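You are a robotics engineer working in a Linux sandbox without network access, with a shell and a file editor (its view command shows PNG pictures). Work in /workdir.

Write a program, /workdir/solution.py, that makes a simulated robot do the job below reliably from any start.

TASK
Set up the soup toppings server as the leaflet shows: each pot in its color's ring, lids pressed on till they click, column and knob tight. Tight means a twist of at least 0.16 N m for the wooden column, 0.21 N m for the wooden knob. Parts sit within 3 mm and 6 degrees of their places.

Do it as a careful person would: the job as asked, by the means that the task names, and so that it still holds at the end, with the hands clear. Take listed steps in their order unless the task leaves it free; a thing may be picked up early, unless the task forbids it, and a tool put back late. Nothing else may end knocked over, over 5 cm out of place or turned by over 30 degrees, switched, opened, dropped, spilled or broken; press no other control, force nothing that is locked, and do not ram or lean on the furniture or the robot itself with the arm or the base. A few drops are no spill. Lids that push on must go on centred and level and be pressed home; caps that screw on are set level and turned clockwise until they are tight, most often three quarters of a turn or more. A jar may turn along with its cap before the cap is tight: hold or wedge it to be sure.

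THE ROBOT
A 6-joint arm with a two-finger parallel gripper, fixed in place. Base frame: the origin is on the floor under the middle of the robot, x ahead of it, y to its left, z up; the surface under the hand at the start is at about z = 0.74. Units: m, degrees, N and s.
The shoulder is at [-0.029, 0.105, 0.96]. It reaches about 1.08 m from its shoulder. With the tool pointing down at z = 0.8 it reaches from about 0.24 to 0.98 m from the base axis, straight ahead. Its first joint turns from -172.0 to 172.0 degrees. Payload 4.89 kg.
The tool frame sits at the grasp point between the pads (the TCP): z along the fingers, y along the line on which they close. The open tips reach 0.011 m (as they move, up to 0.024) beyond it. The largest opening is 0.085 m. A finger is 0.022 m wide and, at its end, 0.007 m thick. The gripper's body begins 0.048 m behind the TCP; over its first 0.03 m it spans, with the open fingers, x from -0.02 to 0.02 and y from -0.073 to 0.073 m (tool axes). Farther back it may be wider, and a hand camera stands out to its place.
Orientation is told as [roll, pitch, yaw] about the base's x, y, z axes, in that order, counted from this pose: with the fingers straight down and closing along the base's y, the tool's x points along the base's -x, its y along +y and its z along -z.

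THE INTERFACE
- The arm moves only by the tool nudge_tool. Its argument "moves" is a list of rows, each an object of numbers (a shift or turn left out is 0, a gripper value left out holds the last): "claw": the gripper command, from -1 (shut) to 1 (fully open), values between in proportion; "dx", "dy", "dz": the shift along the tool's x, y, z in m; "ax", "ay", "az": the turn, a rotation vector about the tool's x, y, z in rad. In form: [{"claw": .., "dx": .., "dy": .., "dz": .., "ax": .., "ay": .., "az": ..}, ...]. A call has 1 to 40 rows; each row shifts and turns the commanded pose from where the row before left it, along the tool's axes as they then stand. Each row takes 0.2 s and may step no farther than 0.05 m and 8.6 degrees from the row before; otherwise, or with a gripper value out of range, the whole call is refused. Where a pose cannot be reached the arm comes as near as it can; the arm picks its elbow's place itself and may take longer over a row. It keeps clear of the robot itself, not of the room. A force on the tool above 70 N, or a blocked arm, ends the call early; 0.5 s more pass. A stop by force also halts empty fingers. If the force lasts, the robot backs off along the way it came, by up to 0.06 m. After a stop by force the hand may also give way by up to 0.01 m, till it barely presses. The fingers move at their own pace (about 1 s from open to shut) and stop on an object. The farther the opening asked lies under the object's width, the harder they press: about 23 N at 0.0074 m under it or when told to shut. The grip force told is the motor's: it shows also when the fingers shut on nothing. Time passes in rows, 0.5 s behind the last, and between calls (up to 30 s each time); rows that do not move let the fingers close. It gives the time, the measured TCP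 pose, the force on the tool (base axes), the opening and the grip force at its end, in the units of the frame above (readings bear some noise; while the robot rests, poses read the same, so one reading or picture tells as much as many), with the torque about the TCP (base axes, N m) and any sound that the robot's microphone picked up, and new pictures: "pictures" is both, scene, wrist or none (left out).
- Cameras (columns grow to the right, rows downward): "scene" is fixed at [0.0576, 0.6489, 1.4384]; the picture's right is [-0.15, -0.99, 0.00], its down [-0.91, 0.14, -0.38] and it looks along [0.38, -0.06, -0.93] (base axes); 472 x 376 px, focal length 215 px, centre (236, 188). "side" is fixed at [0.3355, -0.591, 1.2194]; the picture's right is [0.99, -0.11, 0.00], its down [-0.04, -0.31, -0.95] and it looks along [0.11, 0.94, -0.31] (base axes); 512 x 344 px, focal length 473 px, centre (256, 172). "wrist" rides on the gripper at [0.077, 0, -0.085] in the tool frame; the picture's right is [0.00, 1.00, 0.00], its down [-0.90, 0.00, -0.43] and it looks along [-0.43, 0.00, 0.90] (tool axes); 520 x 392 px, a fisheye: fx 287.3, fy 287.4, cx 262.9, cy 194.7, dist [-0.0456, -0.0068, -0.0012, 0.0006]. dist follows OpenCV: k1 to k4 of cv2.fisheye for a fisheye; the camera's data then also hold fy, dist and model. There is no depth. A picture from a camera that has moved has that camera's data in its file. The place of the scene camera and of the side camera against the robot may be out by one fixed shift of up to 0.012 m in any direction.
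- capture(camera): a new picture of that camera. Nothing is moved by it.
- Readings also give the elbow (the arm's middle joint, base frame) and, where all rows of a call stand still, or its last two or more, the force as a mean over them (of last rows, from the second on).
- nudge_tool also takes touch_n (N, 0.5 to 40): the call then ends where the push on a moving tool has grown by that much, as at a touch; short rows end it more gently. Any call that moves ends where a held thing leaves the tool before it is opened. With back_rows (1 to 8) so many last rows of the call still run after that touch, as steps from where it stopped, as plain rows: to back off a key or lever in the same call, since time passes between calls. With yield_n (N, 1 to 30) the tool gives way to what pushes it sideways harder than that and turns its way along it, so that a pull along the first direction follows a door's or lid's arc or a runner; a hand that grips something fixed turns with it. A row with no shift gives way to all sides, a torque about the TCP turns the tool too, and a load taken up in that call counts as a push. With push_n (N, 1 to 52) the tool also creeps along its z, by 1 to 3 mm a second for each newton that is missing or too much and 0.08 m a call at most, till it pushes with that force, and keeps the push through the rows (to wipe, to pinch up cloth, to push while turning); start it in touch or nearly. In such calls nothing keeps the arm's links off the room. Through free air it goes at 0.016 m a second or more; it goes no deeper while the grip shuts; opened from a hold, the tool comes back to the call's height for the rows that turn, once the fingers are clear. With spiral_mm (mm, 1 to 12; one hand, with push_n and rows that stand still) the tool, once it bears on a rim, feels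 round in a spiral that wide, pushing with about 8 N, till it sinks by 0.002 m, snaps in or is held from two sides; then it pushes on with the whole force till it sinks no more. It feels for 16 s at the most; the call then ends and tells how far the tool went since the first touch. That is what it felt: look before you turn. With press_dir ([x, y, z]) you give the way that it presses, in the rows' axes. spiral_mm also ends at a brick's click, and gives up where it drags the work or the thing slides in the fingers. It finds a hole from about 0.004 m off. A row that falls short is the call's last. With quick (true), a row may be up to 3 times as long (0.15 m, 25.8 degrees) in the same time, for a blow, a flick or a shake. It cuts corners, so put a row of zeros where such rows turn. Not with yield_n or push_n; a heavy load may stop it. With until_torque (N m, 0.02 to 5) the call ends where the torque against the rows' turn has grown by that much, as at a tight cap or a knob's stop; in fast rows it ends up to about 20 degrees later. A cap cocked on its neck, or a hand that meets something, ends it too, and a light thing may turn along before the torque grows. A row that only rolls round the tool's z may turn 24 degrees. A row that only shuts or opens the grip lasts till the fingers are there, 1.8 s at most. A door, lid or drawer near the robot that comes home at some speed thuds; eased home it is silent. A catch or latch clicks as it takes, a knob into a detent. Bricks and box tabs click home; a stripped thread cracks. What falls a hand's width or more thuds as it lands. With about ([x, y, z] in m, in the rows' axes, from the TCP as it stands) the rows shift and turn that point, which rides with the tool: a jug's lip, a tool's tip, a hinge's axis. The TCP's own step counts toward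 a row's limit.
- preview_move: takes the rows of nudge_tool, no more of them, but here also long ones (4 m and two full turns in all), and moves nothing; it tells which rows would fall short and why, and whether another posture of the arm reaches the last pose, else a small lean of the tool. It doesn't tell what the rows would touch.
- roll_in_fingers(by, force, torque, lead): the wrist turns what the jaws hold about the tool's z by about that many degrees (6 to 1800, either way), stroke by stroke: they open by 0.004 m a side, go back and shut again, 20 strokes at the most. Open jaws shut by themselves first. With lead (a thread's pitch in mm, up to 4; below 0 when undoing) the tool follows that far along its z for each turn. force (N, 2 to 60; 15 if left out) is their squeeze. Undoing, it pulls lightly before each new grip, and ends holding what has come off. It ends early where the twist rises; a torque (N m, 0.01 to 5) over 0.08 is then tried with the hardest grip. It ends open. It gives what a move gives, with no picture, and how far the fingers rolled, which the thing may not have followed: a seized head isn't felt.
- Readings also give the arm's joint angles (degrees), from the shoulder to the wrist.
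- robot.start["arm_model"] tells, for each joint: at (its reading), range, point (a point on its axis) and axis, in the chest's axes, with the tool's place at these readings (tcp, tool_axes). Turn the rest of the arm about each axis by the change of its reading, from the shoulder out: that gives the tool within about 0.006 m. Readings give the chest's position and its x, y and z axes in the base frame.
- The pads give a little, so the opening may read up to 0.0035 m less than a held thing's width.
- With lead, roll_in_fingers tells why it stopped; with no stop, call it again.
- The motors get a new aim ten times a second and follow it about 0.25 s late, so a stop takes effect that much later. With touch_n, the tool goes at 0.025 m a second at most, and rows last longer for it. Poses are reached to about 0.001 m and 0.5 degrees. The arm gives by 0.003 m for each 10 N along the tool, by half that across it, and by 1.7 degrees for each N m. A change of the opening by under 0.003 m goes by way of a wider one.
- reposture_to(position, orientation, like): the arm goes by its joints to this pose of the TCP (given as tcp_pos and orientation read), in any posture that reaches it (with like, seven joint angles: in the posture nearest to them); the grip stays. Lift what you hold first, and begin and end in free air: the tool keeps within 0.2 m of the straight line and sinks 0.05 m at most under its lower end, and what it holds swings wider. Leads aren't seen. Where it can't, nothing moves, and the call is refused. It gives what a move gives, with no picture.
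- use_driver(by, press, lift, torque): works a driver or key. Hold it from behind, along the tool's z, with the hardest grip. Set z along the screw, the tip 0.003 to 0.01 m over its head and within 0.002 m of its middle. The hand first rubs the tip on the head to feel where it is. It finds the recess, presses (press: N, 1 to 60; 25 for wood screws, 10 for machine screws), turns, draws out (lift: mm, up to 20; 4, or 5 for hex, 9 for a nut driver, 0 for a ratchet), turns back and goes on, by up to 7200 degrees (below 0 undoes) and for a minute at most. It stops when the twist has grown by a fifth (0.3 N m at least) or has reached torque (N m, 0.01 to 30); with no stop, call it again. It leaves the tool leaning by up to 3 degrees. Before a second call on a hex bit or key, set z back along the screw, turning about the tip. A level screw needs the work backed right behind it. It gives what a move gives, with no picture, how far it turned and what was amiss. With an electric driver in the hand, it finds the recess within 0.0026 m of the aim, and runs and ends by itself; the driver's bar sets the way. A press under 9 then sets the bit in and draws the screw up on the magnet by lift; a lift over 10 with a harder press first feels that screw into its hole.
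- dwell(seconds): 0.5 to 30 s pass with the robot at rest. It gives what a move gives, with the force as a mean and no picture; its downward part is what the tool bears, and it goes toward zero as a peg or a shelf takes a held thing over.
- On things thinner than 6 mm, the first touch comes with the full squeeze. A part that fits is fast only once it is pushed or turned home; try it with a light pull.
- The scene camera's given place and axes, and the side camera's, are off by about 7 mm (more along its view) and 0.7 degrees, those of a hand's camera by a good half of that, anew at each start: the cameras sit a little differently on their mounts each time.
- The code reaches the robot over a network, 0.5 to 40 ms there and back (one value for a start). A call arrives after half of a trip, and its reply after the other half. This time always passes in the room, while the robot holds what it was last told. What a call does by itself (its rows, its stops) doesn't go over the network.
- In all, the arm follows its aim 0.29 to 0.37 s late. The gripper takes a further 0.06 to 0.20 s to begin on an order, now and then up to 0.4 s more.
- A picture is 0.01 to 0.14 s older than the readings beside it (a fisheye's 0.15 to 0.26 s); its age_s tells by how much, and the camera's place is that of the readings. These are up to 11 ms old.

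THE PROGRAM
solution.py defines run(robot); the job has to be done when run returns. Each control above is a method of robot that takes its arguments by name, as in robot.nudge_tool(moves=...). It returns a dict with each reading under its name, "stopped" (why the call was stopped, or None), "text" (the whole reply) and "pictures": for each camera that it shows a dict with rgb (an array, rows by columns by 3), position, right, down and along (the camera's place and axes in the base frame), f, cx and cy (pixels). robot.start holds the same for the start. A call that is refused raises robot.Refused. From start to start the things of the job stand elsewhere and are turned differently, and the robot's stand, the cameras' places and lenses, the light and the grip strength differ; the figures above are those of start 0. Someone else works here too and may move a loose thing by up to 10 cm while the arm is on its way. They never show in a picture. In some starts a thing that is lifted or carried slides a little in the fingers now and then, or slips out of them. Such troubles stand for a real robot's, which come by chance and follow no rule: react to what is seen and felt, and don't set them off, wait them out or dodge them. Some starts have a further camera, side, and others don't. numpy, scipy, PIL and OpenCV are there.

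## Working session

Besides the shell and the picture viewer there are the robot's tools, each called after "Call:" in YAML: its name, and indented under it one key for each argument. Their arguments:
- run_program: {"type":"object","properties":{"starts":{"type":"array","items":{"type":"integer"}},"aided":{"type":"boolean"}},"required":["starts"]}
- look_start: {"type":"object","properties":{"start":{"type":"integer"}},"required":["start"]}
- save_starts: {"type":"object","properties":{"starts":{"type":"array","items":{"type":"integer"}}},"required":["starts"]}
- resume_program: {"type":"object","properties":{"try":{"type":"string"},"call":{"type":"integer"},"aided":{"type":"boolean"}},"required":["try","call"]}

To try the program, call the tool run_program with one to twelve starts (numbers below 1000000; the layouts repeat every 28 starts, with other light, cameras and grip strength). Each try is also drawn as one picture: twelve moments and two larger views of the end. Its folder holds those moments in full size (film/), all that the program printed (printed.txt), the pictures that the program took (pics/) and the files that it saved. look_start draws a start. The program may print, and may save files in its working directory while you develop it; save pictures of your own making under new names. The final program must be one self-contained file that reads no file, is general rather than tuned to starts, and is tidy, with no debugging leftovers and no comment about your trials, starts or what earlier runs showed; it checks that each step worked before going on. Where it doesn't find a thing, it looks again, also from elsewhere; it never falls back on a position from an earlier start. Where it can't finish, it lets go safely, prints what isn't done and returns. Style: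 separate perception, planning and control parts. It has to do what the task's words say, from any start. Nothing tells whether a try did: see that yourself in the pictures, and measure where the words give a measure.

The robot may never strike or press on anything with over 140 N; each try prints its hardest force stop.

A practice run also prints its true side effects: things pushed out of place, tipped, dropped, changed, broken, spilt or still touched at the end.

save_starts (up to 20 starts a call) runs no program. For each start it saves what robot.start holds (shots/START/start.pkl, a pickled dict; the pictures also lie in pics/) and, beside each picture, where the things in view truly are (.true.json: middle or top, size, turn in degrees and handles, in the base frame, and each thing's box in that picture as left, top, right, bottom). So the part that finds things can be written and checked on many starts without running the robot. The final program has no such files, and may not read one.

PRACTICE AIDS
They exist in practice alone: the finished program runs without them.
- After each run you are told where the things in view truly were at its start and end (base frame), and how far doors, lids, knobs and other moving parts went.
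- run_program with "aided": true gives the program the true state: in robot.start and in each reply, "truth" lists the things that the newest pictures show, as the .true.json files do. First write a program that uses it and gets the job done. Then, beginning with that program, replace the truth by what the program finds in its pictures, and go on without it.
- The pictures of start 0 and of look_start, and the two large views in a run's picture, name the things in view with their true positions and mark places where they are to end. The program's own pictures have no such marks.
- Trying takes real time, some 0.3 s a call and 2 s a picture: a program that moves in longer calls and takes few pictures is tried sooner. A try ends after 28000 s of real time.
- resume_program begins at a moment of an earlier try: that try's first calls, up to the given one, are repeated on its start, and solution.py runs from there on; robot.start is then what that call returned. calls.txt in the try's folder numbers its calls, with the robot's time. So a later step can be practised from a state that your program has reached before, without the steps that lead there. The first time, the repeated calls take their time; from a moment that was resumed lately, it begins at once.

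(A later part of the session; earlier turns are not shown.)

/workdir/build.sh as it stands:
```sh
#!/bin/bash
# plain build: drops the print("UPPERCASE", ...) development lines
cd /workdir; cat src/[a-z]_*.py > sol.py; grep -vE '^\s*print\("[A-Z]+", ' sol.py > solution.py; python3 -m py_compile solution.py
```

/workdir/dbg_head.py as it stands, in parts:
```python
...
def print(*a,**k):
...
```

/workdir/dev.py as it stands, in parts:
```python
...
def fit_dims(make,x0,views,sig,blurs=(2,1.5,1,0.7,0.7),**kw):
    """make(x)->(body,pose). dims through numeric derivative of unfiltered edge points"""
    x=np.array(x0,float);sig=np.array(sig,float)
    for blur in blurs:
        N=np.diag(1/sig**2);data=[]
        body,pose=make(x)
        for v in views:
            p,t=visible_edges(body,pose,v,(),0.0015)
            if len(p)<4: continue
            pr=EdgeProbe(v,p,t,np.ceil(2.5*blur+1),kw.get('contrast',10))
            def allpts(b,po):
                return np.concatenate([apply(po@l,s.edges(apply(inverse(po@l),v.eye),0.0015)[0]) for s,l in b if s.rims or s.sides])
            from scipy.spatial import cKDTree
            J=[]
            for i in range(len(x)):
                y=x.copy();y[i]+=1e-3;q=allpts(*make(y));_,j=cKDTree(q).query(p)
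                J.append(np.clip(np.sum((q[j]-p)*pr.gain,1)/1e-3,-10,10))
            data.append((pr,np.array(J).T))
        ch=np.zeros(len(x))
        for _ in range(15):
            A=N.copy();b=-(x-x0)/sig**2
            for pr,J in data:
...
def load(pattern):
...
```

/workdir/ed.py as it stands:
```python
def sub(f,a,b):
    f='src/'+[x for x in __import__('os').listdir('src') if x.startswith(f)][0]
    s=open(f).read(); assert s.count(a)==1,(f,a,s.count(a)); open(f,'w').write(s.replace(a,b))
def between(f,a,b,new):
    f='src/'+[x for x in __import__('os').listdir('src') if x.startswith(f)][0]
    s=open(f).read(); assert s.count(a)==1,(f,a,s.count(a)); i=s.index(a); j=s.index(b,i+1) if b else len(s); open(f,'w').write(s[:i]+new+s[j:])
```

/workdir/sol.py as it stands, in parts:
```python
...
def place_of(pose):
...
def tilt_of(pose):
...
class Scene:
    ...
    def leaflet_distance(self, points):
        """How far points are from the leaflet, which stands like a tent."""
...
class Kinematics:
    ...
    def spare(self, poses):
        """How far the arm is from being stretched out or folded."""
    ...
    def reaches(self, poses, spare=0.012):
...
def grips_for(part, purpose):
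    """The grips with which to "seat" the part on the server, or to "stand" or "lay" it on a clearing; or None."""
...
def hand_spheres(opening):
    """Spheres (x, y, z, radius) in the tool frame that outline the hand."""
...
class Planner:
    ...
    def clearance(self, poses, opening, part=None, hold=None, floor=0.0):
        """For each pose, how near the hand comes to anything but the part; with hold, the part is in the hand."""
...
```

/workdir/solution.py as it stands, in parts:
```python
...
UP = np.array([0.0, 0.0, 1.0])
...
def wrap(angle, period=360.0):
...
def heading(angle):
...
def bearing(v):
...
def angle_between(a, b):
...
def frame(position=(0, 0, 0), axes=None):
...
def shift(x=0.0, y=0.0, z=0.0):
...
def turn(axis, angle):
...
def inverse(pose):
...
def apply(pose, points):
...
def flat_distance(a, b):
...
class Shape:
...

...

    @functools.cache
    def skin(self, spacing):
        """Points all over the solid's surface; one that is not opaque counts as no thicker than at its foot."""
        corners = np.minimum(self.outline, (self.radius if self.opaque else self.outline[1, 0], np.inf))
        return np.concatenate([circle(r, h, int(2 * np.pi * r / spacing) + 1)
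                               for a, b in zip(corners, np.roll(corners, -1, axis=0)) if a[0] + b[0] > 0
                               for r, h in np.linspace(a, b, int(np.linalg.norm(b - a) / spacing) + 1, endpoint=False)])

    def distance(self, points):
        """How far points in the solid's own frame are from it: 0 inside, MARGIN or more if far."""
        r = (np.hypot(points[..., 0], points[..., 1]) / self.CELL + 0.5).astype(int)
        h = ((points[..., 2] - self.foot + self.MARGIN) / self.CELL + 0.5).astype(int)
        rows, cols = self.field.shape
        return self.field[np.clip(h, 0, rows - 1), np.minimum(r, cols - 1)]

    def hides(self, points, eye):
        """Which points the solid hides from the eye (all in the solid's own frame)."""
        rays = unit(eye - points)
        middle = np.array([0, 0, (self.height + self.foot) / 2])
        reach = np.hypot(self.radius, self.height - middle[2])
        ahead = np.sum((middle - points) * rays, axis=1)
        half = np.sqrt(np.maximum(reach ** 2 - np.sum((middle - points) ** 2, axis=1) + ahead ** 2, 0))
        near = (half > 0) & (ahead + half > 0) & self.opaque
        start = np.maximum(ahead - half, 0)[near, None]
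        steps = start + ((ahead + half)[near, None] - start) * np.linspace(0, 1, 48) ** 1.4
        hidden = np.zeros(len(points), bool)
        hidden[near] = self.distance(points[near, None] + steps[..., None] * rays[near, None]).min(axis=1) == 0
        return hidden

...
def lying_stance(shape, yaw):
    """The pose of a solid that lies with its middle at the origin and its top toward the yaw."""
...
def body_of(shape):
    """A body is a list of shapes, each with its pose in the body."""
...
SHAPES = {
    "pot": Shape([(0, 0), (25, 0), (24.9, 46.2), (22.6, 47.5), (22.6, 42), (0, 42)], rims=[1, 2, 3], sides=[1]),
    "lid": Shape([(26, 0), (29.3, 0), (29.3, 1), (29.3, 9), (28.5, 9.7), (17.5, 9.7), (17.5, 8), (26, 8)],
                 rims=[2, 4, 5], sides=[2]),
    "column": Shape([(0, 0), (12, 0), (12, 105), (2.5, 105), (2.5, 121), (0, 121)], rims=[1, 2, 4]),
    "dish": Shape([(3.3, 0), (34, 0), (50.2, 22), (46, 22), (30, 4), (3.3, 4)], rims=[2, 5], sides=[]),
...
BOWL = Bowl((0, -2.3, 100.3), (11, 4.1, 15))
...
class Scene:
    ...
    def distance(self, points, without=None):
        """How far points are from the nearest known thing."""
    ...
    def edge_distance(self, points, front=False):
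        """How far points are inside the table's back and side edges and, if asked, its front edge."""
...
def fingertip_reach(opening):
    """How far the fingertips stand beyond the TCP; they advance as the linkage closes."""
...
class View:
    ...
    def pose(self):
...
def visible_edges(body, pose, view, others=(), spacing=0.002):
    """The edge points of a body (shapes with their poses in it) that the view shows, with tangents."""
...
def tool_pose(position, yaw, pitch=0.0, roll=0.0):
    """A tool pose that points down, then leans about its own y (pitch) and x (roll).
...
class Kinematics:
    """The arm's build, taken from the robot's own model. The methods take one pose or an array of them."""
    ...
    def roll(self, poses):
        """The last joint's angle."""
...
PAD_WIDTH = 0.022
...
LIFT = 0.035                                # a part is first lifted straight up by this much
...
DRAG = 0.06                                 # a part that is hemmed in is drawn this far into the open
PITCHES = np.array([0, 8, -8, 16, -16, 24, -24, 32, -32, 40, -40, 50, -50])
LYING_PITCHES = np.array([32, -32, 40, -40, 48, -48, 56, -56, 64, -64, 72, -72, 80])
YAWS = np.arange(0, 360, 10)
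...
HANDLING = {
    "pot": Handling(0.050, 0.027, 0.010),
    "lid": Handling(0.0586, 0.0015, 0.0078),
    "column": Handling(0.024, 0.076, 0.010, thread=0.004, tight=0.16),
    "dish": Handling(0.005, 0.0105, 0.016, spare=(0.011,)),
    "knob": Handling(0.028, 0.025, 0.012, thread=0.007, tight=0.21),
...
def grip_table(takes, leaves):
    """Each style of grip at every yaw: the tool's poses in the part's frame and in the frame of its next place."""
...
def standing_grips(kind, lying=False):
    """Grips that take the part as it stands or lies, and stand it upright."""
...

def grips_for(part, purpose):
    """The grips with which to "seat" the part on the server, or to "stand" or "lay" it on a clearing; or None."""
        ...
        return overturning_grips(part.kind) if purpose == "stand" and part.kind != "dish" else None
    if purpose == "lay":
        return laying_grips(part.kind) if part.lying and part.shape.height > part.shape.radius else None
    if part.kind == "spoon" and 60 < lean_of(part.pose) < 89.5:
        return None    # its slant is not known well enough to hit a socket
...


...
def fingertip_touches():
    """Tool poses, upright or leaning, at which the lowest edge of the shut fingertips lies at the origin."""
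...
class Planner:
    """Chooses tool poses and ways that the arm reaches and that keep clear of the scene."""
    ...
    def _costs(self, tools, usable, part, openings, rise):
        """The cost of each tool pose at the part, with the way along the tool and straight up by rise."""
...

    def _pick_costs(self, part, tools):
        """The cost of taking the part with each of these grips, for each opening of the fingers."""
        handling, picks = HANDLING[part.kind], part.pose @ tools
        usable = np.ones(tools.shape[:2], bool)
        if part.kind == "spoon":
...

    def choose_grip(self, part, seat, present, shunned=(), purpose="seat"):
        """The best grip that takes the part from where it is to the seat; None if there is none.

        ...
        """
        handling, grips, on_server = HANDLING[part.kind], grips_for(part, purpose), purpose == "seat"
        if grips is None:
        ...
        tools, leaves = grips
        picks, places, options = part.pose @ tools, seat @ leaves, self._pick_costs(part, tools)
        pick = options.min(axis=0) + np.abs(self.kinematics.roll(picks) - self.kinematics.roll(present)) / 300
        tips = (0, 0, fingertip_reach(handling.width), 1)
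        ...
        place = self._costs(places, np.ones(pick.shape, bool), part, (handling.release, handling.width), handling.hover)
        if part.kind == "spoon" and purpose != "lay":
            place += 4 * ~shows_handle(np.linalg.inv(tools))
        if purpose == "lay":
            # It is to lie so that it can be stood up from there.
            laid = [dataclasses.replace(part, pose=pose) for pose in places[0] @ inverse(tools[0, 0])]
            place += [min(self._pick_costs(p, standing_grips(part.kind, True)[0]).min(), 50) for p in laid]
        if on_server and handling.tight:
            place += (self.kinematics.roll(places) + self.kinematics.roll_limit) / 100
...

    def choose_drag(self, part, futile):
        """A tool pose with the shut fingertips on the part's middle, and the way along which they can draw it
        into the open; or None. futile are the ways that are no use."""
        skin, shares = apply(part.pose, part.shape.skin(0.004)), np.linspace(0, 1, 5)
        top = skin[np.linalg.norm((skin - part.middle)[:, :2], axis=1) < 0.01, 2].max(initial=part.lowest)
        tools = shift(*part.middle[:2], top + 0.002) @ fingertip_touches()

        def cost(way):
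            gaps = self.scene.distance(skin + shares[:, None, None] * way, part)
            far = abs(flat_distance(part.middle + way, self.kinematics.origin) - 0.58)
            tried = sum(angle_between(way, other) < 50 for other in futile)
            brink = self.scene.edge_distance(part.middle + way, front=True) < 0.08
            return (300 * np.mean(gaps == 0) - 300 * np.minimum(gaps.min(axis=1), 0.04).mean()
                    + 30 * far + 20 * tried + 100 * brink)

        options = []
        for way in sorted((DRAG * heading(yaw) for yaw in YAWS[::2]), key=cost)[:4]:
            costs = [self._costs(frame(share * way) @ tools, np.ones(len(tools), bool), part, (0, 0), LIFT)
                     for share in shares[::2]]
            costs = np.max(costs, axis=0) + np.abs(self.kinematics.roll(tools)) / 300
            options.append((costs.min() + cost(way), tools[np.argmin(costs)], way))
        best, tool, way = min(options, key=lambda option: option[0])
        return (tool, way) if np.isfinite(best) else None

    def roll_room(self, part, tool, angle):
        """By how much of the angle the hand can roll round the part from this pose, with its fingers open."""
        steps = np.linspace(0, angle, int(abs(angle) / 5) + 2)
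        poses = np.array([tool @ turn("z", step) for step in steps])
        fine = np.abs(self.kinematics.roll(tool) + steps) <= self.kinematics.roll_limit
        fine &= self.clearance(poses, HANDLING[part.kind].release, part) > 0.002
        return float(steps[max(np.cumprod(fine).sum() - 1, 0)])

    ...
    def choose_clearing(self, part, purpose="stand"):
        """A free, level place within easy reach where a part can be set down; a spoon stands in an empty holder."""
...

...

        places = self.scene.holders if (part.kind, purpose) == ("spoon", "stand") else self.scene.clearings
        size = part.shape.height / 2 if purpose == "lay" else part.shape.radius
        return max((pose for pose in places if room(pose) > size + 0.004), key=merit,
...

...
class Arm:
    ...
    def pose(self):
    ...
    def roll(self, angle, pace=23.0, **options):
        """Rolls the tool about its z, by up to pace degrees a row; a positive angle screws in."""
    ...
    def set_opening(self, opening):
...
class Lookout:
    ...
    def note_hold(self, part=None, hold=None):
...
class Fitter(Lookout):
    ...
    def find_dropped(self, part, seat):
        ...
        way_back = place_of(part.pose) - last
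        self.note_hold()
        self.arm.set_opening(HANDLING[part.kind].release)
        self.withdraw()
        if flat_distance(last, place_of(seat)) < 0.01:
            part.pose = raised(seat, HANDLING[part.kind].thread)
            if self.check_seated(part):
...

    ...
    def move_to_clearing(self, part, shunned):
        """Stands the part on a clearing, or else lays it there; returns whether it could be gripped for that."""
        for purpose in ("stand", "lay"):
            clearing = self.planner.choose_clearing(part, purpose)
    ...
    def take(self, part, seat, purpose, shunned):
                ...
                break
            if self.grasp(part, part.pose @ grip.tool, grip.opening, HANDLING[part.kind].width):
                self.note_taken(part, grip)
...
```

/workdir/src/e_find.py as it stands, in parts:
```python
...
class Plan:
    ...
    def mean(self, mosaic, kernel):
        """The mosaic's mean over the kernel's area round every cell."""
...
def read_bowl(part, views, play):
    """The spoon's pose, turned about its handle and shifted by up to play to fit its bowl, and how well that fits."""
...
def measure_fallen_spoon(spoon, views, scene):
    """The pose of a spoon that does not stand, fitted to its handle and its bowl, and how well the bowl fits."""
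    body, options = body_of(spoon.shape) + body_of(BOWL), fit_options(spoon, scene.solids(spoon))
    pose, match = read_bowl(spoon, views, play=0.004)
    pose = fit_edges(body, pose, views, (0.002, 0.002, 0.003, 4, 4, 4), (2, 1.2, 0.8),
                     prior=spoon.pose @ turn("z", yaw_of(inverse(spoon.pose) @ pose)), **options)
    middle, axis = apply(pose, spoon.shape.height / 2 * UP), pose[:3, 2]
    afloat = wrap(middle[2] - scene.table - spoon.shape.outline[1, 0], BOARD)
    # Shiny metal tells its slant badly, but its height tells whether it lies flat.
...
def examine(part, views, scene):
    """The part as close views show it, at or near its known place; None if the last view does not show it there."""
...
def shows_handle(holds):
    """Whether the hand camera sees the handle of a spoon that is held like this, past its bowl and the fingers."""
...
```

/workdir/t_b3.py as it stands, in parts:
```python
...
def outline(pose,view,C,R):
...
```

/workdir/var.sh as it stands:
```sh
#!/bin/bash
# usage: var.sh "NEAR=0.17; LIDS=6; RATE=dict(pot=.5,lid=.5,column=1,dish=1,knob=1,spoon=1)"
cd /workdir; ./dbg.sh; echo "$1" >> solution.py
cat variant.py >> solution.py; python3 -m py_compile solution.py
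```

```bash
cd /workdir; grep -n "BOWL_MATCH" src/*.py; sed -n '/^def neighbours/,/^def measure_standing/p' src/e_find.py; cat > /tmp/e.py <<'E'
from ed import *
between('h_','@functools.cache\ndef laying_grips','def grips_for','''@functools.cache
def laying_grips(kind, by_ends):
    """Grips that take a lying part from about above, by its ends or anywhere along its shaft, and lay it down again."""
    shape, width = SHAPES[kind], HANDLING[kind].width
    if by_ends:
        over = tool_pose((shape.radius - 0.018, 0, shape.height / 2), 0, 90) @ shift(z=-fingertip_reach(shape.height))
        takes = [over @ turn("z", flip) for flip in (-90, 90)]
    else:
        shaft, takes = shape.outline[np.abs(shape.outline[:, 0] - width / 2) < 0.001, 1], []
        heights = [shaft.mean()] if shape.stubby else np.arange(0.009, shaft.max() - 0.008, 0.012)
        for height, pitch, flip in itertools.product(heights, (90, 70, 110) if shape.stubby else (90,), (0, 180)):
            past = min(width / 2 - 0.0015, 0.008) - PAD_WIDTH / 2 * abs(np.cos(np.radians(pitch)))
            takes.append(tool_pose((-past, 0, height), 0, pitch) @ shift(z=-fingertip_reach(width)) @ turn("z", flip))
    laid = shift(z=width / 2) @ lying_stance(shape, 0) @ turn("z", 180)
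    return grip_table(takes, laid @ takes)


def handling_of(part, purpose):
    """How the part is handled as it now stands or lies."""
    handling = HANDLING[part.kind]
    if purpose == "lay by its ends":
        return dataclasses.replace(handling, width=part.shape.height)
    # Only the bowl of a spoon that stands has to pass between the fingers.
    return dataclasses.replace(handling, spare=(0.008,)) if part.kind == "spoon" and part.lying else handling


''')
sub('h_','''    if purpose == "lay":
        return laying_grips(part.kind) if part.lying and part.shape.height > part.shape.radius else None
''','''    if purpose in LAYINGS:
        suits = part.lying and part.shape.height > part.shape.radius and (purpose == "lay" or part.shape.stubby)
        return laying_grips(part.kind, purpose != "lay") if suits else None
''')
sub('h_','''PITCHES = np.array([0, 8,''','''LAYINGS = ("lay", "lay by its ends")
PITCHES = np.array([0, 8,''')
sub('h_','''    def _pick_costs(self, part, tools):
        """The cost of taking the part with each of these grips, for each opening of the fingers."""
        handling, picks = HANDLING[part.kind], part.pose @ tools
''','''    def _pick_costs(self, part, tools, purpose):
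        """The cost of taking the part with each of these grips, for each opening of the fingers."""
        handling, picks = handling_of(part, purpose), part.pose @ tools
''')
sub('h_','handling, grips, on_server = HANDLING[part.kind], grips_for','handling, grips, on_server = handling_of(part, purpose), grips_for')
sub('h_','self._pick_costs(part, tools)\n','self._pick_costs(part, tools, purpose)\n')
sub('h_','''        if part.kind == "spoon" and purpose != "lay":
            place += 4 * ~shows_handle(np.linalg.inv(tools))
        if purpose == "lay":
            # It is to lie so that it can be stood up from there.
            laid = [dataclasses.replace(part, pose=pose) for pose in places[0] @ inverse(tools[0, 0])]
            place += [min(self._pick_costs(p, standing_grips(part.kind, True)[0]).min(), 50) for p in laid]
''','''        if purpose in LAYINGS:
            # It is to lie so that it can be stood up from there.
            laid = [dataclasses.replace(part, pose=pose) for pose in places[0] @ inverse(tools[0, 0])]
            place += [min(self._pick_costs(p, standing_grips(part.kind, True)[0], "stand").min(), 50) for p in laid]
        elif part.kind == "spoon":
            place += 4 * ~shows_handle(np.linalg.inv(tools))
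''')
between('h_','    def choose_drag','    def roll_room','''    def choose_drag(self, part, futile):
        """A tool pose with the shut fingertips on the part, and the way along which they can draw it
        into the open; or None. futile are the ways that are no use."""
        skin, shares = apply(part.pose, part.shape.skin(0.004)), np.linspace(0, 1, 5)

        def cost(way):
            gaps = self.scene.distance(skin + shares[:, None, None] * way, part)
            far = abs(flat_distance(part.middle + way, self.kinematics.origin) - 0.58)
            tried = sum(angle_between(way, other) < 50 for other in futile)
            brink = self.scene.edge_distance(part.middle + way, front=True) < 0.08
            return (300 * np.mean(gaps == 0) - 300 * np.minimum(gaps.min(axis=1), 0.04).mean()
                    + 30 * far + 20 * tried + 100 * brink)

        ways = sorted((DRAG * heading(yaw) for yaw in YAWS[::2]), key=cost)[:4]
        # Where the hand has no room over a long part's middle, it may have over one of its ends.
        for height in (0.5,) if part.shape.stubby else (0.5, 0.85, 0.08):
            spot = apply(part.pose, height * part.shape.height * UP)
            top = skin[np.linalg.norm((skin - spot)[:, :2], axis=1) < 0.01, 2].max(initial=part.lowest)
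            tools, options = shift(*spot[:2], top + 0.002) @ fingertip_touches(), []
            for way in ways:
                costs = [self._costs(frame(share * way) @ tools, np.ones(len(tools), bool), part, (0, 0), LIFT)
                         for share in shares[::2]]
                costs = np.max(costs, axis=0) + np.abs(self.kinematics.roll(tools)) / 300
                options.append((costs.min() + cost(way), tools[np.argmin(costs)], way))
            best, tool, way = min(options, key=lambda option: option[0])
            if np.isfinite(best):
                return tool, way
        return None

''')
sub('h_','size = part.shape.height / 2 if purpose == "lay" else','size = part.shape.height / 2 if purpose in LAYINGS else')
sub('m_','for purpose in ("stand", "lay"):','for purpose in ("stand", *LAYINGS):')
sub('m_','''                continue
            if not searched:''','''                continue
            if shunned and part.lying:
                # What stops the fingers runs alongside the part, so drawing it lengthways is no use.
                futile += [part.pose[:3, 2], -part.pose[:3, 2]]
            if not searched:''')
sub('m_','grip.opening, HANDLING[part.kind].width):','grip.opening, handling_of(part, purpose).width):')
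sub('m_','''        self.note_hold()
        self.arm.set_opening(HANDLING[part.kind].release)
        self.withdraw()

    def withdraw''','''        self.note_hold()
        self.arm.set_opening(max(HANDLING[part.kind].release, self.arm.opening + 0.007))
        self.withdraw()

    def withdraw''')
sub('e_','''    pose, match = read_bowl(spoon, views, play=0.004)
''','''    pose, match = read_bowl(spoon, views, play=0.004)
    shown, whole = (sum(len(visible_edges(body_of(BOWL), pose, view, others)[0]) for view in views)
                    for others in (options["others"], ()))
    match *= min(whole / max(shown, 1), 2.2)
''')
E
python3 - < /tmp/e.py; ./build.sh; awk 'length>120' solution.py
cat > t_b7.py <<'E'
from dev import *
import time,sol
sol.print=lambda *a,**k:None
for s,n in ((9,828),(9,893),(9,1025),(9,1105),(9,1209),(13,871),(13,892),(5,922),(5,765),(5,873)):
    K=Kinematics(pickle.load(open(f'shots/{s}/start.pkl','rb')))
    part,views,sc=load(f'runs/030_start{s}/d{n:04d}_examine.pkl'); p=[q for q in sc.parts if q.kind==part.kind and np.allclose(q.pose,part.pose)][0]; p.views=part.views
    p.pose=examine(p,views,sc).pose; m=0
    if p.kind=='spoon': p.pose,m=measure_fallen_spoon(p,views,sc)
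    pl=Planner(K,sc); t=time.time(); out=[]
    for pu in ('stand',*LAYINGS):
        cl=pl.choose_clearing(p,pu); g=pl.choose_grip(p,cl,views[-1].tool,(),pu)
        out.append(g and (round(g.cost,1),round(angle_between((p.pose@g.tool)[:3,2],-UP)),round(g.opening,3)))
    d=pl.choose_drag(p,[])
    print(s,n,p.kind,round(m,2),out,d and (np.round(apply(inverse(p.pose)@d[0],0.024*UP),3),round(wrap(bearing(d[1])-bearing(p.pose[:3,2])))),round(time.time()-t,1))
E
python3 - < t_b7.py
```

```text
src/e_find.py:564:BOWL_MATCH = 0.38    # the least share of a bowl's outline that must lie on edges
src/k_lookout.py:172:        if match > BOWL_MATCH or (part.in_holder and self.check_spoon(part)):
src/k_lookout.py:184:            if spoon.match > BOWL_MATCH:
def neighbours(part, solids, reach=0.13):
    return [(shape, pose) for shape, pose in solids
            if flat_distance(place_of(pose), part.middle) < reach + shape.radius]


def fit_options(part, others):
    return dict(others=neighbours(part, others), contrast=LOOKS[part.kind].contrast,
                spacing=0.002 if part.shape.radius > 0.02 else 0.0012)


def blurs_for(part, views, reach=0.004):
    """Blurs, in pixels, for a fit that starts up to reach away."""
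    widest = max(reach * view.focal[0] / np.linalg.norm(view.eye - part.middle) for view in views)
    return np.geomspace(np.clip(widest, 3.0, 9.0), 0.8, 5 if widest > 5 else 4)


def measure_standing(part, views, others, level_enough):
9 828 knob 0 [None, None, None] (array([-0.016,  0.   ,  0.023]), -95) 4.2
9 893 knob 0 [None, None, (3.3, 9, np.float64(0.06))] (array([-0.018, -0.   ,  0.026]), -119) 4.2
9 1025 knob 0 [None, None, (9.1, 12, np.float64(0.06))] (array([-0.018,  0.   ,  0.027]), -108) 4.5
9 1105 knob 0 [None, None, (3.4, 9, np.float64(0.06))] (array([-0.018,  0.   ,  0.026]), -127) 4.1
9 1209 spoon 0.7 [None, None, None] (array([-0.001,  0.007,  0.098]), 153) 2.1
13 871 spoon 0.4 [None, (0.9, 8, 0.017), None] (array([-0.005,  0.011,  0.062]), 173) 1.5
13 892 spoon 0.48 [None, (0.7, 1, 0.017), None] (array([ 0.006, -0.007,  0.064]), 174) 1.3
5 922 spoon 0.57 [(11.3, 34, 0.017), (0.4, 0, 0.017), None] (array([-0.003, -0.006,  0.057]), 166) 1.1
5 765 spoon 0.57 [(15.8, 50, 0.017), None, None] (array([-0.003,  0.006,  0.058]), -125) 1.4
5 873 spoon 0.67 [None, None, None] (array([0.001, 0.006, 0.057]), -107) 1.2
```

```bash
cd /workdir; cat > t_b8.py <<'E'
from dev import *
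import time,sol
sol.print=lambda *a,**k:None
for s,n,pu in ((9,828,LAYINGS[1]),(5,765,'lay'),(5,873,'lay')):
    K=Kinematics(pickle.load(open(f'shots/{s}/start.pkl','rb')))
    part,views,sc=load(f'runs/030_start{s}/d{n:04d}_examine.pkl'); p=[q for q in sc.parts if q.kind==part.kind and np.allclose(q.pose,part.pose)][0]; p.views=part.views
    p.pose=examine(p,views,sc).pose; m=0
    if p.kind=='spoon': p.pose,m=measure_fallen_spoon(p,views,sc)
    pl=Planner(K,sc); h=handling_of(p,pu)
    print(apply(inverse(sc.server)@p.pose,[(0,0,0),(0,0,p.shape.height)]),flat_distance(p.middle,place_of(sc.server)),p.lowest,tilt_of(p.pose),sc.leaflet_distance(p.middle))
    T=(p.pose@grips_for(p,pu)[0]).reshape(-1,4,4); T=T[T[:,2,2]<-0.9]
    hand=hand_spheres(round(h.width+h.spare[-1],3))
    for t in T[:10]: print(round(angle_between(t[:3,2],-UP)),K.reaches(t),round(pl.clearance([t],h.width+h.spare[-1],p)[0],4),round(apply(t,hand[:,:3])[:,2].min()-p.lowest,4))
E
python3 - < t_b8.py
```

```text
[[ 0.1211 -0.0146 -0.0083]
 [ 0.1289  0.0308 -0.0078]] 0.1252650679732175 0.7400458685658137 89.45998896502546 0.16637944528871135
20 True -0.0157 0.0072
10 True -0.0131 0.009
1 True -0.0137 0.0108
10 True -0.0056 0.009
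20 True 0.0 0.0072
20 True -0.0154 0.0072
10 True -0.0022 0.009
1 True 0.0 0.0108
10 True 0.0 0.009
20 True 0.0 0.0072
[[ 0.0789  0.0942 -0.0176]
 [-0.0052  0.1726 -0.0176]] 0.1384235526717639 0.7405282725966628 89.99999999930343 0.26509531370491796
20 True -0.0363 -0.0037
10 True -0.015 -0.0012
0 True -0.0135 0.0015
10 True -0.0115 -0.0012
20 True -0.0363 -0.0037
20 True -0.0363 -0.0037
10 True -0.015 -0.0012
0 True -0.0135 0.0015
10 True -0.0115 -0.0012
20 True -0.0363 -0.0037
[[ 0.2189 -0.1432 -0.0131]
 [ 0.1039 -0.1423 -0.014 ]] 0.2155100861556326 0.7445523149583197 90.47007640774133 0.013439430475281438
20 False -0.028 -0.0033
10 True -0.0198 -0.0008
0 True -0.0083 0.0018
10 True -0.0003 -0.0008
20 True 0.0 -0.0033
20 False -0.028 -0.0033
10 True -0.0198 -0.0008
0 True -0.0083 0.0018
10 True -0.0003 -0.0008
20 True 0.0 -0.0033
```

```bash
cd /workdir; cat > /tmp/e.py <<'E'
from ed import *
sub('h_','takes = [over @ turn("z", flip) for flip in (-90, 90)]','takes = [over @ turn("z", flip) @ shift(aside) for aside in (0, -0.007, 0.007) for flip in (-90, 90)]')
E
python3 - < /tmp/e.py; ./build.sh; python3 - < t_b7.py | head -4; sed -i 's/and part.name not in LAID and purpose!=.lay.: return None/and part.name not in LAID and purpose!=LAYINGS[1]: return None/' variant.py; grep -n LAYINGS variant.py; ./var.sh "FORCE_LAY=1; NEAR=0.16; LIDS=0; RATE=dict(pot=.25,lid=0,column=0,dish=0,knob=1,spoon=1)"
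```

```text
9 828 knob 0 [None, None, (3.2, 1, np.float64(0.06))] (array([-0.016,  0.   ,  0.023]), -95) 4.6
9 893 knob 0 [None, None, (2.6, 9, np.float64(0.06))] (array([-0.018, -0.   ,  0.026]), -119) 4.1
9 1025 knob 0 [None, None, (3.6, 12, np.float64(0.06))] (array([-0.018,  0.   ,  0.027]), -108) 4.2
9 1105 knob 0 [None, None, (2.8, 14, np.float64(0.06))] (array([-0.018,  0.   ,  0.026]), -127) 3.7
61:    if FORCE_LAY and part.lying and part.kind in('pot','knob') and part.name not in LAID and purpose!=LAYINGS[1]: return None
```

Call:
run_program:
  starts: [3,7,9,14,20,26]
  aided: true

```text
start 3: the program ran to its end; ended at 2557 s after 1249 calls; force stops 0; side effects: none; picture: runs/031_start3/film.png
truly, at the start (base frame, m): marble server middle [0.396, 0.366, 0.765], turned -144.0 degrees; cheese pot middle [0.242, 0.61, 0.772], turned 116.0 degrees; chives pot middle [0.425, 0.915, 0.764], turned -5.0 degrees; bacon pot middle [0.194, 0.887, 0.764], turned -125.0 degrees; croutons pot middle [0.104, 0.772, 0.764], turned -126.0 degrees; carrot pot middle [0.454, 0.578, 0.764], turned -55.0 degrees; onion pot middle [0.229, 0.453, 0.764], turned -164.0 degrees; topping spoon middle [0.29, 0.792, 0.806], turned -45.0 degrees; topping spoon middle [0.35, 0.732, 0.806], turned -45.0 degrees; topping spoon middle [0.41, 0.672, 0.806], turned -45.0 degrees; cracker dish middle [0.588, 0.532, 0.751], turned -56.0 degrees; pot lid middle [0.561, 0.27, 0.754], turned -91.0 degrees; pot lid middle [0.468, 0.13, 0.746], turned -90.0 degrees; pot lid middle [0.785, 0.188, 0.754], turned -116.0 degrees; pot lid middle [0.755, 0.379, 0.753], turned -111.0 degrees; pot lid middle [0.703, 0.092, 0.754], turned 147.0 degrees
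truly, at the end (base frame, m): marble server middle [0.396, 0.366, 0.765], turned -145.0 degrees; cheese pot middle [0.336, 0.323, 0.786], turned -148.0 degrees; chives pot middle [0.403, 0.294, 0.786], turned -145.0 degrees; bacon pot middle [0.462, 0.335, 0.786], turned -124.0 degrees; croutons pot middle [0.456, 0.409, 0.786], turned -145.0 degrees; carrot pot middle [0.388, 0.44, 0.786], turned -145.0 degrees; onion pot middle [0.329, 0.396, 0.786], turned -145.0 degrees; topping spoon middle [0.453, 0.286, 0.82], turned -147.0 degrees; topping spoon middle [0.436, 0.456, 0.82], turned 145.0 degrees; topping spoon middle [0.298, 0.358, 0.82], turned -52.0 degrees; cracker dish middle [0.396, 0.366, 0.878], turned -79.0 degrees; pot lid middle [0.561, 0.27, 0.754], turned -91.0 degrees; pot lid middle [0.468, 0.13, 0.746], turned -90.0 degrees; pot lid middle [0.785, 0.188, 0.754], turned -116.0 degrees; pot lid middle [0.755, 0.379, 0.753], turned -111.0 degrees; pot lid middle [0.703, 0.092, 0.754], turned 147.0 degrees
#221 The column took a twist of 0.26 N m.
#262 Dropped knob 12/18 r=0.16
#324 Moved knob True
#343 Moved knob True
#437 The knob took a twist of 0.35 N m.
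#450 Dropped spoon 17/22 r=0.07
#521 Moved spoon True
#542 The spoon is not where it was; looking for it.
#602 Moved spoon True
#641 Moved spoon True
#684 Moved spoon True
#727 Moved spoon True
#774 Moved spoon True
#963 Dropped spoon 12/15 r=0.12
#1042 Dropped spoon 13/17 r=0.09
#1077 Moved spoon False
#1104 Moved spoon False
#1132 Moved spoon False
#1201 Moved spoon True
calls 1249 pics 316 cpu 273 wall 1428 mem 762

start 7: the program ran to its end; ended at 2094 s after 1006 calls; force stops 1, the hardest at 87 N; side effects: none; picture: runs/031_start7/film.png
truly, at the start (base frame, m): marble server middle [0.412, 0.505, 0.765], turned -43.0 degrees; cheese pot middle [0.1, 0.825, 0.769], turned 10.0 degrees; chives pot middle [0.054, 0.701, 0.772], turned -41.0 degrees; bacon pot middle [0.199, 0.424, 0.764], turned 106.0 degrees; croutons pot middle [0.177, 0.709, 0.772], turned -70.0 degrees; carrot pot middle [0.342, 0.891, 0.764], turned 60.0 degrees; onion pot middle [-0.078, 0.681, 0.764], turned 49.0 degrees; topping spoon middle [0.219, 0.863, 0.806], turned -45.0 degrees; topping spoon middle [0.279, 0.803, 0.806], turned -45.0 degrees; topping spoon middle [0.339, 0.743, 0.806], turned -45.0 degrees; cracker dish middle [0.654, 0.456, 0.759], turned -10.0 degrees; pot lid middle [0.36, 0.25, 0.746], turned -42.0 degrees; pot lid middle [0.685, 0.093, 0.746], turned 102.0 degrees; pot lid middle [0.555, 0.078, 0.746], turned 25.0 degrees; pot lid middle [0.559, 0.345, 0.754], turned -132.0 degrees; pot lid middle [0.314, 0.337, 0.746], turned 63.0 degrees
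truly, at the end (base frame, m): marble server middle [0.502, 0.622, 0.765], turned -69.0 degrees; cheese pot middle [0.528, 0.554, 0.786], turned 124.0 degrees; chives pot middle [0.573, 0.611, 0.786], turned 165.0 degrees; bacon pot middle [0.548, 0.678, 0.786], turned -73.0 degrees; croutons pot middle [0.305, 0.611, 0.768], turned -75.0 degrees; carrot pot middle [0.43, 0.633, 0.786], turned -70.0 degrees; onion pot middle [0.456, 0.565, 0.786], turned -107.0 degrees; topping spoon middle [0.486, 0.525, 0.82], turned 138.0 degrees; topping spoon middle [0.339, 0.743, 0.806], turned -166.0 degrees; topping spoon middle [0.562, 0.644, 0.771], turned 129.0 degrees; cracker dish middle [0.502, 0.622, 0.878], turned -29.0 degrees; pot lid middle [0.36, 0.25, 0.746], turned -42.0 degrees; pot lid middle [0.685, 0.093, 0.746], turned 102.0 degrees; pot lid middle [0.555, 0.078, 0.746], turned 25.0 degrees; pot lid middle [0.558, 0.345, 0.754], turned -132.0 degrees; pot lid middle [0.314, 0.337, 0.746], turned 63.0 degrees
#45 Dropped green pot 10/14 r=0.05
#112 Moved green pot True
#200 Dropped blue pot 5/8 r=0.11
#251 Gave up: the blue pot is not to be seen
#341 The red pot is not where it was; looking for it.
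#368 Dropped red pot 14/29 r=0.12
#498 The column took a twist of 0.26 N m.
#532 Dropped knob 9/15 r=0.15
#592 Moved knob True
#610 Moved knob True
#688 The knob took a twist of 0.35 N m.
#701 Dropped spoon 8/11 r=0.13
#757 Gave up: the hand was stopped on its way: stopped in row 14: the force on the tool passed its limit at 87 N (the readings are from after the stop); the commanded pose is now the measured one
#769 Dropped spoon 5/9 r=0.15
#833 Moved spoon False
#891 Gave up: no clear way for the hand
#929 Dropped spoon 11/16 r=0.14
calls 1006 pics 285 cpu 269 wall 1270 mem 787

start 9: the program ran to its end; ended at 2904 s after 1303 calls; force stops 0; side effects: none; picture: runs/031_start9/film.png
truly, at the start (base frame, m): marble server middle [0.427, 0.593, 0.765], turned -45.0 degrees; cheese pot middle [0.218, 0.857, 0.772], turned 72.0 degrees; chives pot middle [0.327, 0.74, 0.772], turned -33.0 degrees; bacon pot middle [0.253, 0.531, 0.764], turned -52.0 degrees; croutons pot middle [0.115, 0.883, 0.772], turned 62.0 degrees; carrot pot middle [0.359, 0.959, 0.764], turned 33.0 degrees; onion pot middle [0.174, 0.778, 0.772], turned 92.0 degrees; topping spoon middle [0.219, 0.933, 0.806], turned -45.0 degrees; topping spoon middle [0.279, 0.873, 0.806], turned -45.0 degrees; topping spoon middle [0.339, 0.813, 0.806], turned -45.0 degrees; cracker dish middle [0.804, 0.535, 0.751], turned -63.0 degrees; pot lid middle [0.499, 0.396, 0.754], turned 56.0 degrees; pot lid middle [0.56, 0.279, 0.754], turned 80.0 degrees; pot lid middle [0.809, 0.362, 0.751], turned 19.0 degrees; pot lid middle [0.648, 0.349, 0.754], turned -50.0 degrees; pot lid middle [0.408, 0.257, 0.746], turned 104.0 degrees
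truly, at the end (base frame, m): marble server middle [0.429, 0.609, 0.765], turned -53.0 degrees; cheese pot middle [0.474, 0.551, 0.786], turned -53.0 degrees; chives pot middle [0.501, 0.618, 0.786], turned 118.0 degrees; bacon pot middle [0.456, 0.676, 0.786], turned -53.0 degrees; croutons pot middle [0.386, 0.667, 0.786], turned -15.0 degrees; carrot pot middle [0.357, 0.6, 0.786], turned -82.0 degrees; onion pot middle [0.4, 0.542, 0.786], turned -51.0 degrees; topping spoon middle [0.441, 0.511, 0.82], turned 170.0 degrees; topping spoon middle [0.338, 0.647, 0.82], turned -47.0 degrees; topping spoon middle [0.508, 0.669, 0.82], turned -101.0 degrees; cracker dish middle [0.43, 0.609, 0.878], turned -52.0 degrees; pot lid middle [0.499, 0.396, 0.754], turned 56.0 degrees; pot lid middle [0.56, 0.279, 0.754], turned 80.0 degrees; pot lid middle [0.809, 0.362, 0.751], turned 19.0 degrees; pot lid middle [0.648, 0.349, 0.754], turned -50.0 degrees; pot lid middle [0.408, 0.257, 0.746], turned 104.0 degrees
#90 Dropped blue pot 11/16 r=0.15
#147 Moved blue pot True
#205 Dropped green pot 4/9 r=0.07
#272 Moved green pot True
#347 Dropped orange pot 11/16 r=0.08
#431 Moved orange pot True
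#547 The column took a twist of 0.28 N m.
#582 Dropped knob 13/17 r=0.08
#609 Moved knob False
#648 Moved knob True
#740 The knob took a twist of 0.36 N m.
#754 Dropped spoon 6/10 r=0.13
#807 Moved spoon False
#855 The spoon is not where it was; looking for it.
#882 The spoon is not where it was; looking for it.
#908 The spoon is not where it was; looking for it.
#993 Moved spoon True
#999 The spoon is not where it was; looking for it.
#1023 The spoon is not where it was; looking for it.
#1047 The spoon is not where it was; looking for it.
#1111 Dropped spoon 4/8 r=0.16
#1201 Dropped spoon 9/17 r=0.15
#1223 Moved spoon False
#1243 Moved spoon False
calls 1303 pics 380 cpu 369 wall 1664 mem 761

start 14: the program ran to its end; ended at 2321 s after 1053 calls; force stops 0; side effects: none; picture: runs/031_start14/film.png
truly, at the start (base frame, m): marble server middle [0.453, 0.505, 0.765], turned -47.0 degrees; cheese pot middle [0.199, 0.765, 0.772], turned -148.0 degrees; chives pot middle [0.069, 0.531, 0.764], turned -147.0 degrees; bacon pot middle [0.263, 0.461, 0.764], turned 113.0 degrees; croutons pot middle [0.306, 0.717, 0.772], turned -7.0 degrees; carrot pot middle [0.046, 0.734, 0.764], turned 58.0 degrees; onion pot middle [0.274, 0.578, 0.772], turned 148.0 degrees; topping spoon middle [0.28, 0.846, 0.806], turned -45.0 degrees; topping spoon middle [0.341, 0.786, 0.806], turned -45.0 degrees; topping spoon middle [0.401, 0.726, 0.806], turned -45.0 degrees; cracker dish middle [0.804, 0.431, 0.751], turned 142.0 degrees; pot lid middle [0.525, 0.274, 0.754], turned -45.0 degrees; pot lid middle [0.764, 0.189, 0.752], turned 43.0 degrees; pot lid middle [0.576, 0.366, 0.754], turned 49.0 degrees; pot lid middle [0.817, 0.283, 0.754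], turned 4.0 degrees; pot lid middle [0.607, 0.223, 0.754], turned -128.0 degrees
truly, at the end (base frame, m): marble server middle [0.453, 0.505, 0.765], turned -47.0 degrees; cheese pot middle [0.502, 0.451, 0.786], turned -23.0 degrees; chives pot middle [0.524, 0.521, 0.786], turned -43.0 degrees; bacon pot middle [0.474, 0.575, 0.786], turned 130.0 degrees; croutons pot middle [0.403, 0.559, 0.786], turned -51.0 degrees; carrot pot middle [0.381, 0.49, 0.786], turned -50.0 degrees; onion pot middle [0.431, 0.436, 0.786], turned 98.0 degrees; topping spoon middle [0.359, 0.534, 0.82], turned 31.0 degrees; topping spoon middle [0.473, 0.409, 0.82], turned -1.0 degrees; topping spoon middle [0.494, 0.612, 0.765], turned -141.0 degrees; cracker dish middle [0.453, 0.505, 0.878], turned 154.0 degrees; pot lid middle [0.525, 0.274, 0.754], turned -45.0 degrees; pot lid middle [0.764, 0.189, 0.752], turned 43.0 degrees; pot lid middle [0.576, 0.366, 0.754], turned 49.0 degrees; pot lid middle [0.817, 0.283, 0.754], turned 4.0 degrees; pot lid middle [0.607, 0.223, 0.754], turned -128.0 degrees
#88 Dropped green pot 11/19 r=0.12
#162 Dropped purple pot 20/25 r=0.10
#224 Moved purple pot True
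#303 Dropped red pot 16/30 r=0.07
#397 Moved red pot True
#494 The column took a twist of 0.27 N m.
#526 Dropped knob 12/20 r=0.06
#579 Gave up: the knob is not to be seen
#590 Dropped spoon 5/10 r=0.13
#669 Gave up: the spoon is not to be seen
#680 Dropped spoon 7/11 r=0.15
#751 Moved spoon True
#757 Moved spoon False
#775 Moved spoon False
#828 Moved spoon False
#859 Moved spoon False
#890 Moved spoon False
#960 Dropped spoon 7/18 r=0.16
#1022 Moved spoon True
calls 1053 pics 321 cpu 313 wall 1368 mem 798

start 20: the program ran to its end; ended at 3466 s after 1550 calls; force stops 0; side effects: none; picture: runs/031_start20/film.png
truly, at the start (base frame, m): marble server middle [0.455, 0.363, 0.765], turned 53.0 degrees; cheese pot middle [0.229, 0.422, 0.764], turned -79.0 degrees; chives pot middle [0.135, 0.62, 0.772], turned 19.0 degrees; bacon pot middle [0.341, 0.528, 0.772], turned 124.0 degrees; croutons pot middle [0.373, 0.878, 0.764], turned 149.0 degrees; carrot pot middle [0.265, 0.653, 0.772], turned 19.0 degrees; onion pot middle [0.201, 0.566, 0.772], turned 105.0 degrees; topping spoon middle [0.325, 0.757, 0.806], turned -45.0 degrees; topping spoon middle [0.385, 0.697, 0.806], turned -45.0 degrees; topping spoon middle [0.445, 0.636, 0.806], turned -45.0 degrees; cracker dish middle [0.752, 0.364, 0.759], turned 47.0 degrees; pot lid middle [0.652, 0.251, 0.754], turned 42.0 degrees; pot lid middle [0.67, 0.121, 0.754], turned -104.0 degrees; pot lid middle [0.731, 0.028, 0.751], turned 14.0 degrees; pot lid middle [0.726, 0.203, 0.754], turned -125.0 degrees; pot lid middle [0.534, 0.001, 0.746], turned -125.0 degrees
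truly, at the end (base frame, m): marble server middle [0.455, 0.363, 0.765], turned 53.0 degrees; cheese pot middle [0.5, 0.422, 0.786], turned 91.0 degrees; chives pot middle [0.427, 0.43, 0.786], turned 55.0 degrees; bacon pot middle [0.382, 0.372, 0.786], turned 53.0 degrees; croutons pot middle [0.411, 0.304, 0.786], turned -93.0 degrees; carrot pot middle [0.484, 0.295, 0.786], turned 51.0 degrees; onion pot middle [0.527, 0.353, 0.786], turned 51.0 degrees; topping spoon middle [0.545, 0.401, 0.82], turned -103.0 degrees; topping spoon middle [0.379, 0.499, 0.744], turned -42.0 degrees; topping spoon middle [0.443, 0.266, 0.82], turned -2.0 degrees; cracker dish middle [0.455, 0.362, 0.878], turned 49.0 degrees; pot lid middle [0.652, 0.251, 0.754], turned 42.0 degrees; pot lid middle [0.67, 0.121, 0.754], turned -104.0 degrees; pot lid middle [0.731, 0.028, 0.751], turned 14.0 degrees; pot lid middle [0.726, 0.203, 0.754], turned -125.0 degrees; pot lid middle [0.534, 0.001, 0.746], turned -125.0 degrees
#127 Dropped orange pot 7/15 r=0.12
#186 Dropped blue pot 16/24 r=0.09
#278 Moved blue pot True
#360 The column took a twist of 0.27 N m.
#398 Dropped knob 13/19 r=0.15
#463 Moved knob True
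#486 Moved knob True
#569 The knob took a twist of 0.34 N m.
#582 Dropped spoon 5/9 r=0.16
#676 Moved spoon False
#756 Moved spoon False
#843 Moved spoon False
#930 Moved spoon False
#1017 Moved spoon False
#1104 Moved spoon False
#1192 Moved spoon False
#1279 Moved spoon False
#1304 Gave up: the spoon cannot be gripped where it is
#1316 Dropped spoon 9/19 r=0.09
#1481 Dropped spoon 31/37 r=0.10
#1501 Moved spoon False
calls 1550 pics 406 cpu 395 wall 1833 mem 486

start 26: the program ran to its end; ended at 1873 s after 901 calls; force stops 0; side effects: none; picture: runs/031_start26/film.png
truly, at the start (base frame, m): marble server middle [0.544, 0.543, 0.765], turned 132.0 degrees; cheese pot middle [0.322, 0.564, 0.772], turned -88.0 degrees; chives pot middle [0.393, 0.913, 0.764], turned -165.0 degrees; bacon pot middle [0.381, 0.349, 0.764], turned 13.0 degrees; croutons pot middle [0.375, 0.636, 0.772], turned -45.0 degrees; carrot pot middle [0.16, 0.787, 0.764], turned 74.0 degrees; onion pot middle [0.224, 0.491, 0.764], turned 94.0 degrees; topping spoon middle [0.325, 0.827, 0.806], turned -45.0 degrees; topping spoon middle [0.385, 0.767, 0.806], turned -45.0 degrees; topping spoon middle [0.445, 0.707, 0.806], turned -45.0 degrees; cracker dish middle [0.839, 0.401, 0.755], turned -133.0 degrees; pot lid middle [0.6, 0.311, 0.754], turned -14.0 degrees; pot lid middle [0.449, 0.268, 0.746], turned 88.0 degrees; pot lid middle [0.54, 0.186, 0.746], turned 68.0 degrees; pot lid middle [0.916, 0.245, 0.75], turned 171.0 degrees; pot lid middle [0.713, 0.267, 0.754], turned -45.0 degrees
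truly, at the end (base frame, m): marble server middle [0.544, 0.543, 0.765], turned 132.0 degrees; cheese pot middle [0.494, 0.598, 0.786], turned 132.0 degrees; chives pot middle [0.473, 0.527, 0.786], turned 161.0 degrees; bacon pot middle [0.52, 0.474, 0.786], turned 130.0 degrees; croutons pot middle [0.592, 0.488, 0.786], turned 127.0 degrees; carrot pot middle [0.615, 0.557, 0.786], turned 132.0 degrees; onion pot middle [0.566, 0.611, 0.786], turned 133.0 degrees; topping spoon middle [0.637, 0.512, 0.82], turned 27.0 degrees; topping spoon middle [0.471, 0.478, 0.82], turned -42.0 degrees; topping spoon middle [0.47, 0.684, 0.806], turned -101.0 degrees; cracker dish middle [0.544, 0.543, 0.878], turned -126.0 degrees; pot lid middle [0.6, 0.311, 0.754], turned -14.0 degrees; pot lid middle [0.449, 0.268, 0.746], turned 88.0 degrees; pot lid middle [0.54, 0.186, 0.746], turned 68.0 degrees; pot lid middle [0.916, 0.245, 0.75], turned 171.0 degrees; pot lid middle [0.713, 0.267, 0.754], turned -45.0 degrees
#282 The column took a twist of 0.27 N m.
#323 The knob is not where it was; looking for it.
#379 Moved knob True
#401 Moved knob True
#411 Dropped knob 10/14 r=0.07
#461 Moved knob True
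#552 The knob took a twist of 0.34 N m.
#565 Dropped spoon 8/13 r=0.15
#627 Dropped spoon 17/27 r=0.12
#682 Moved spoon False
#735 Moved spoon False
#766 Moved spoon False
#853 Dropped spoon 10/25 r=0.15
#899 Gave up: the spoon is not to be seen
calls 901 pics 235 cpu 284 wall 1232 mem 789
```

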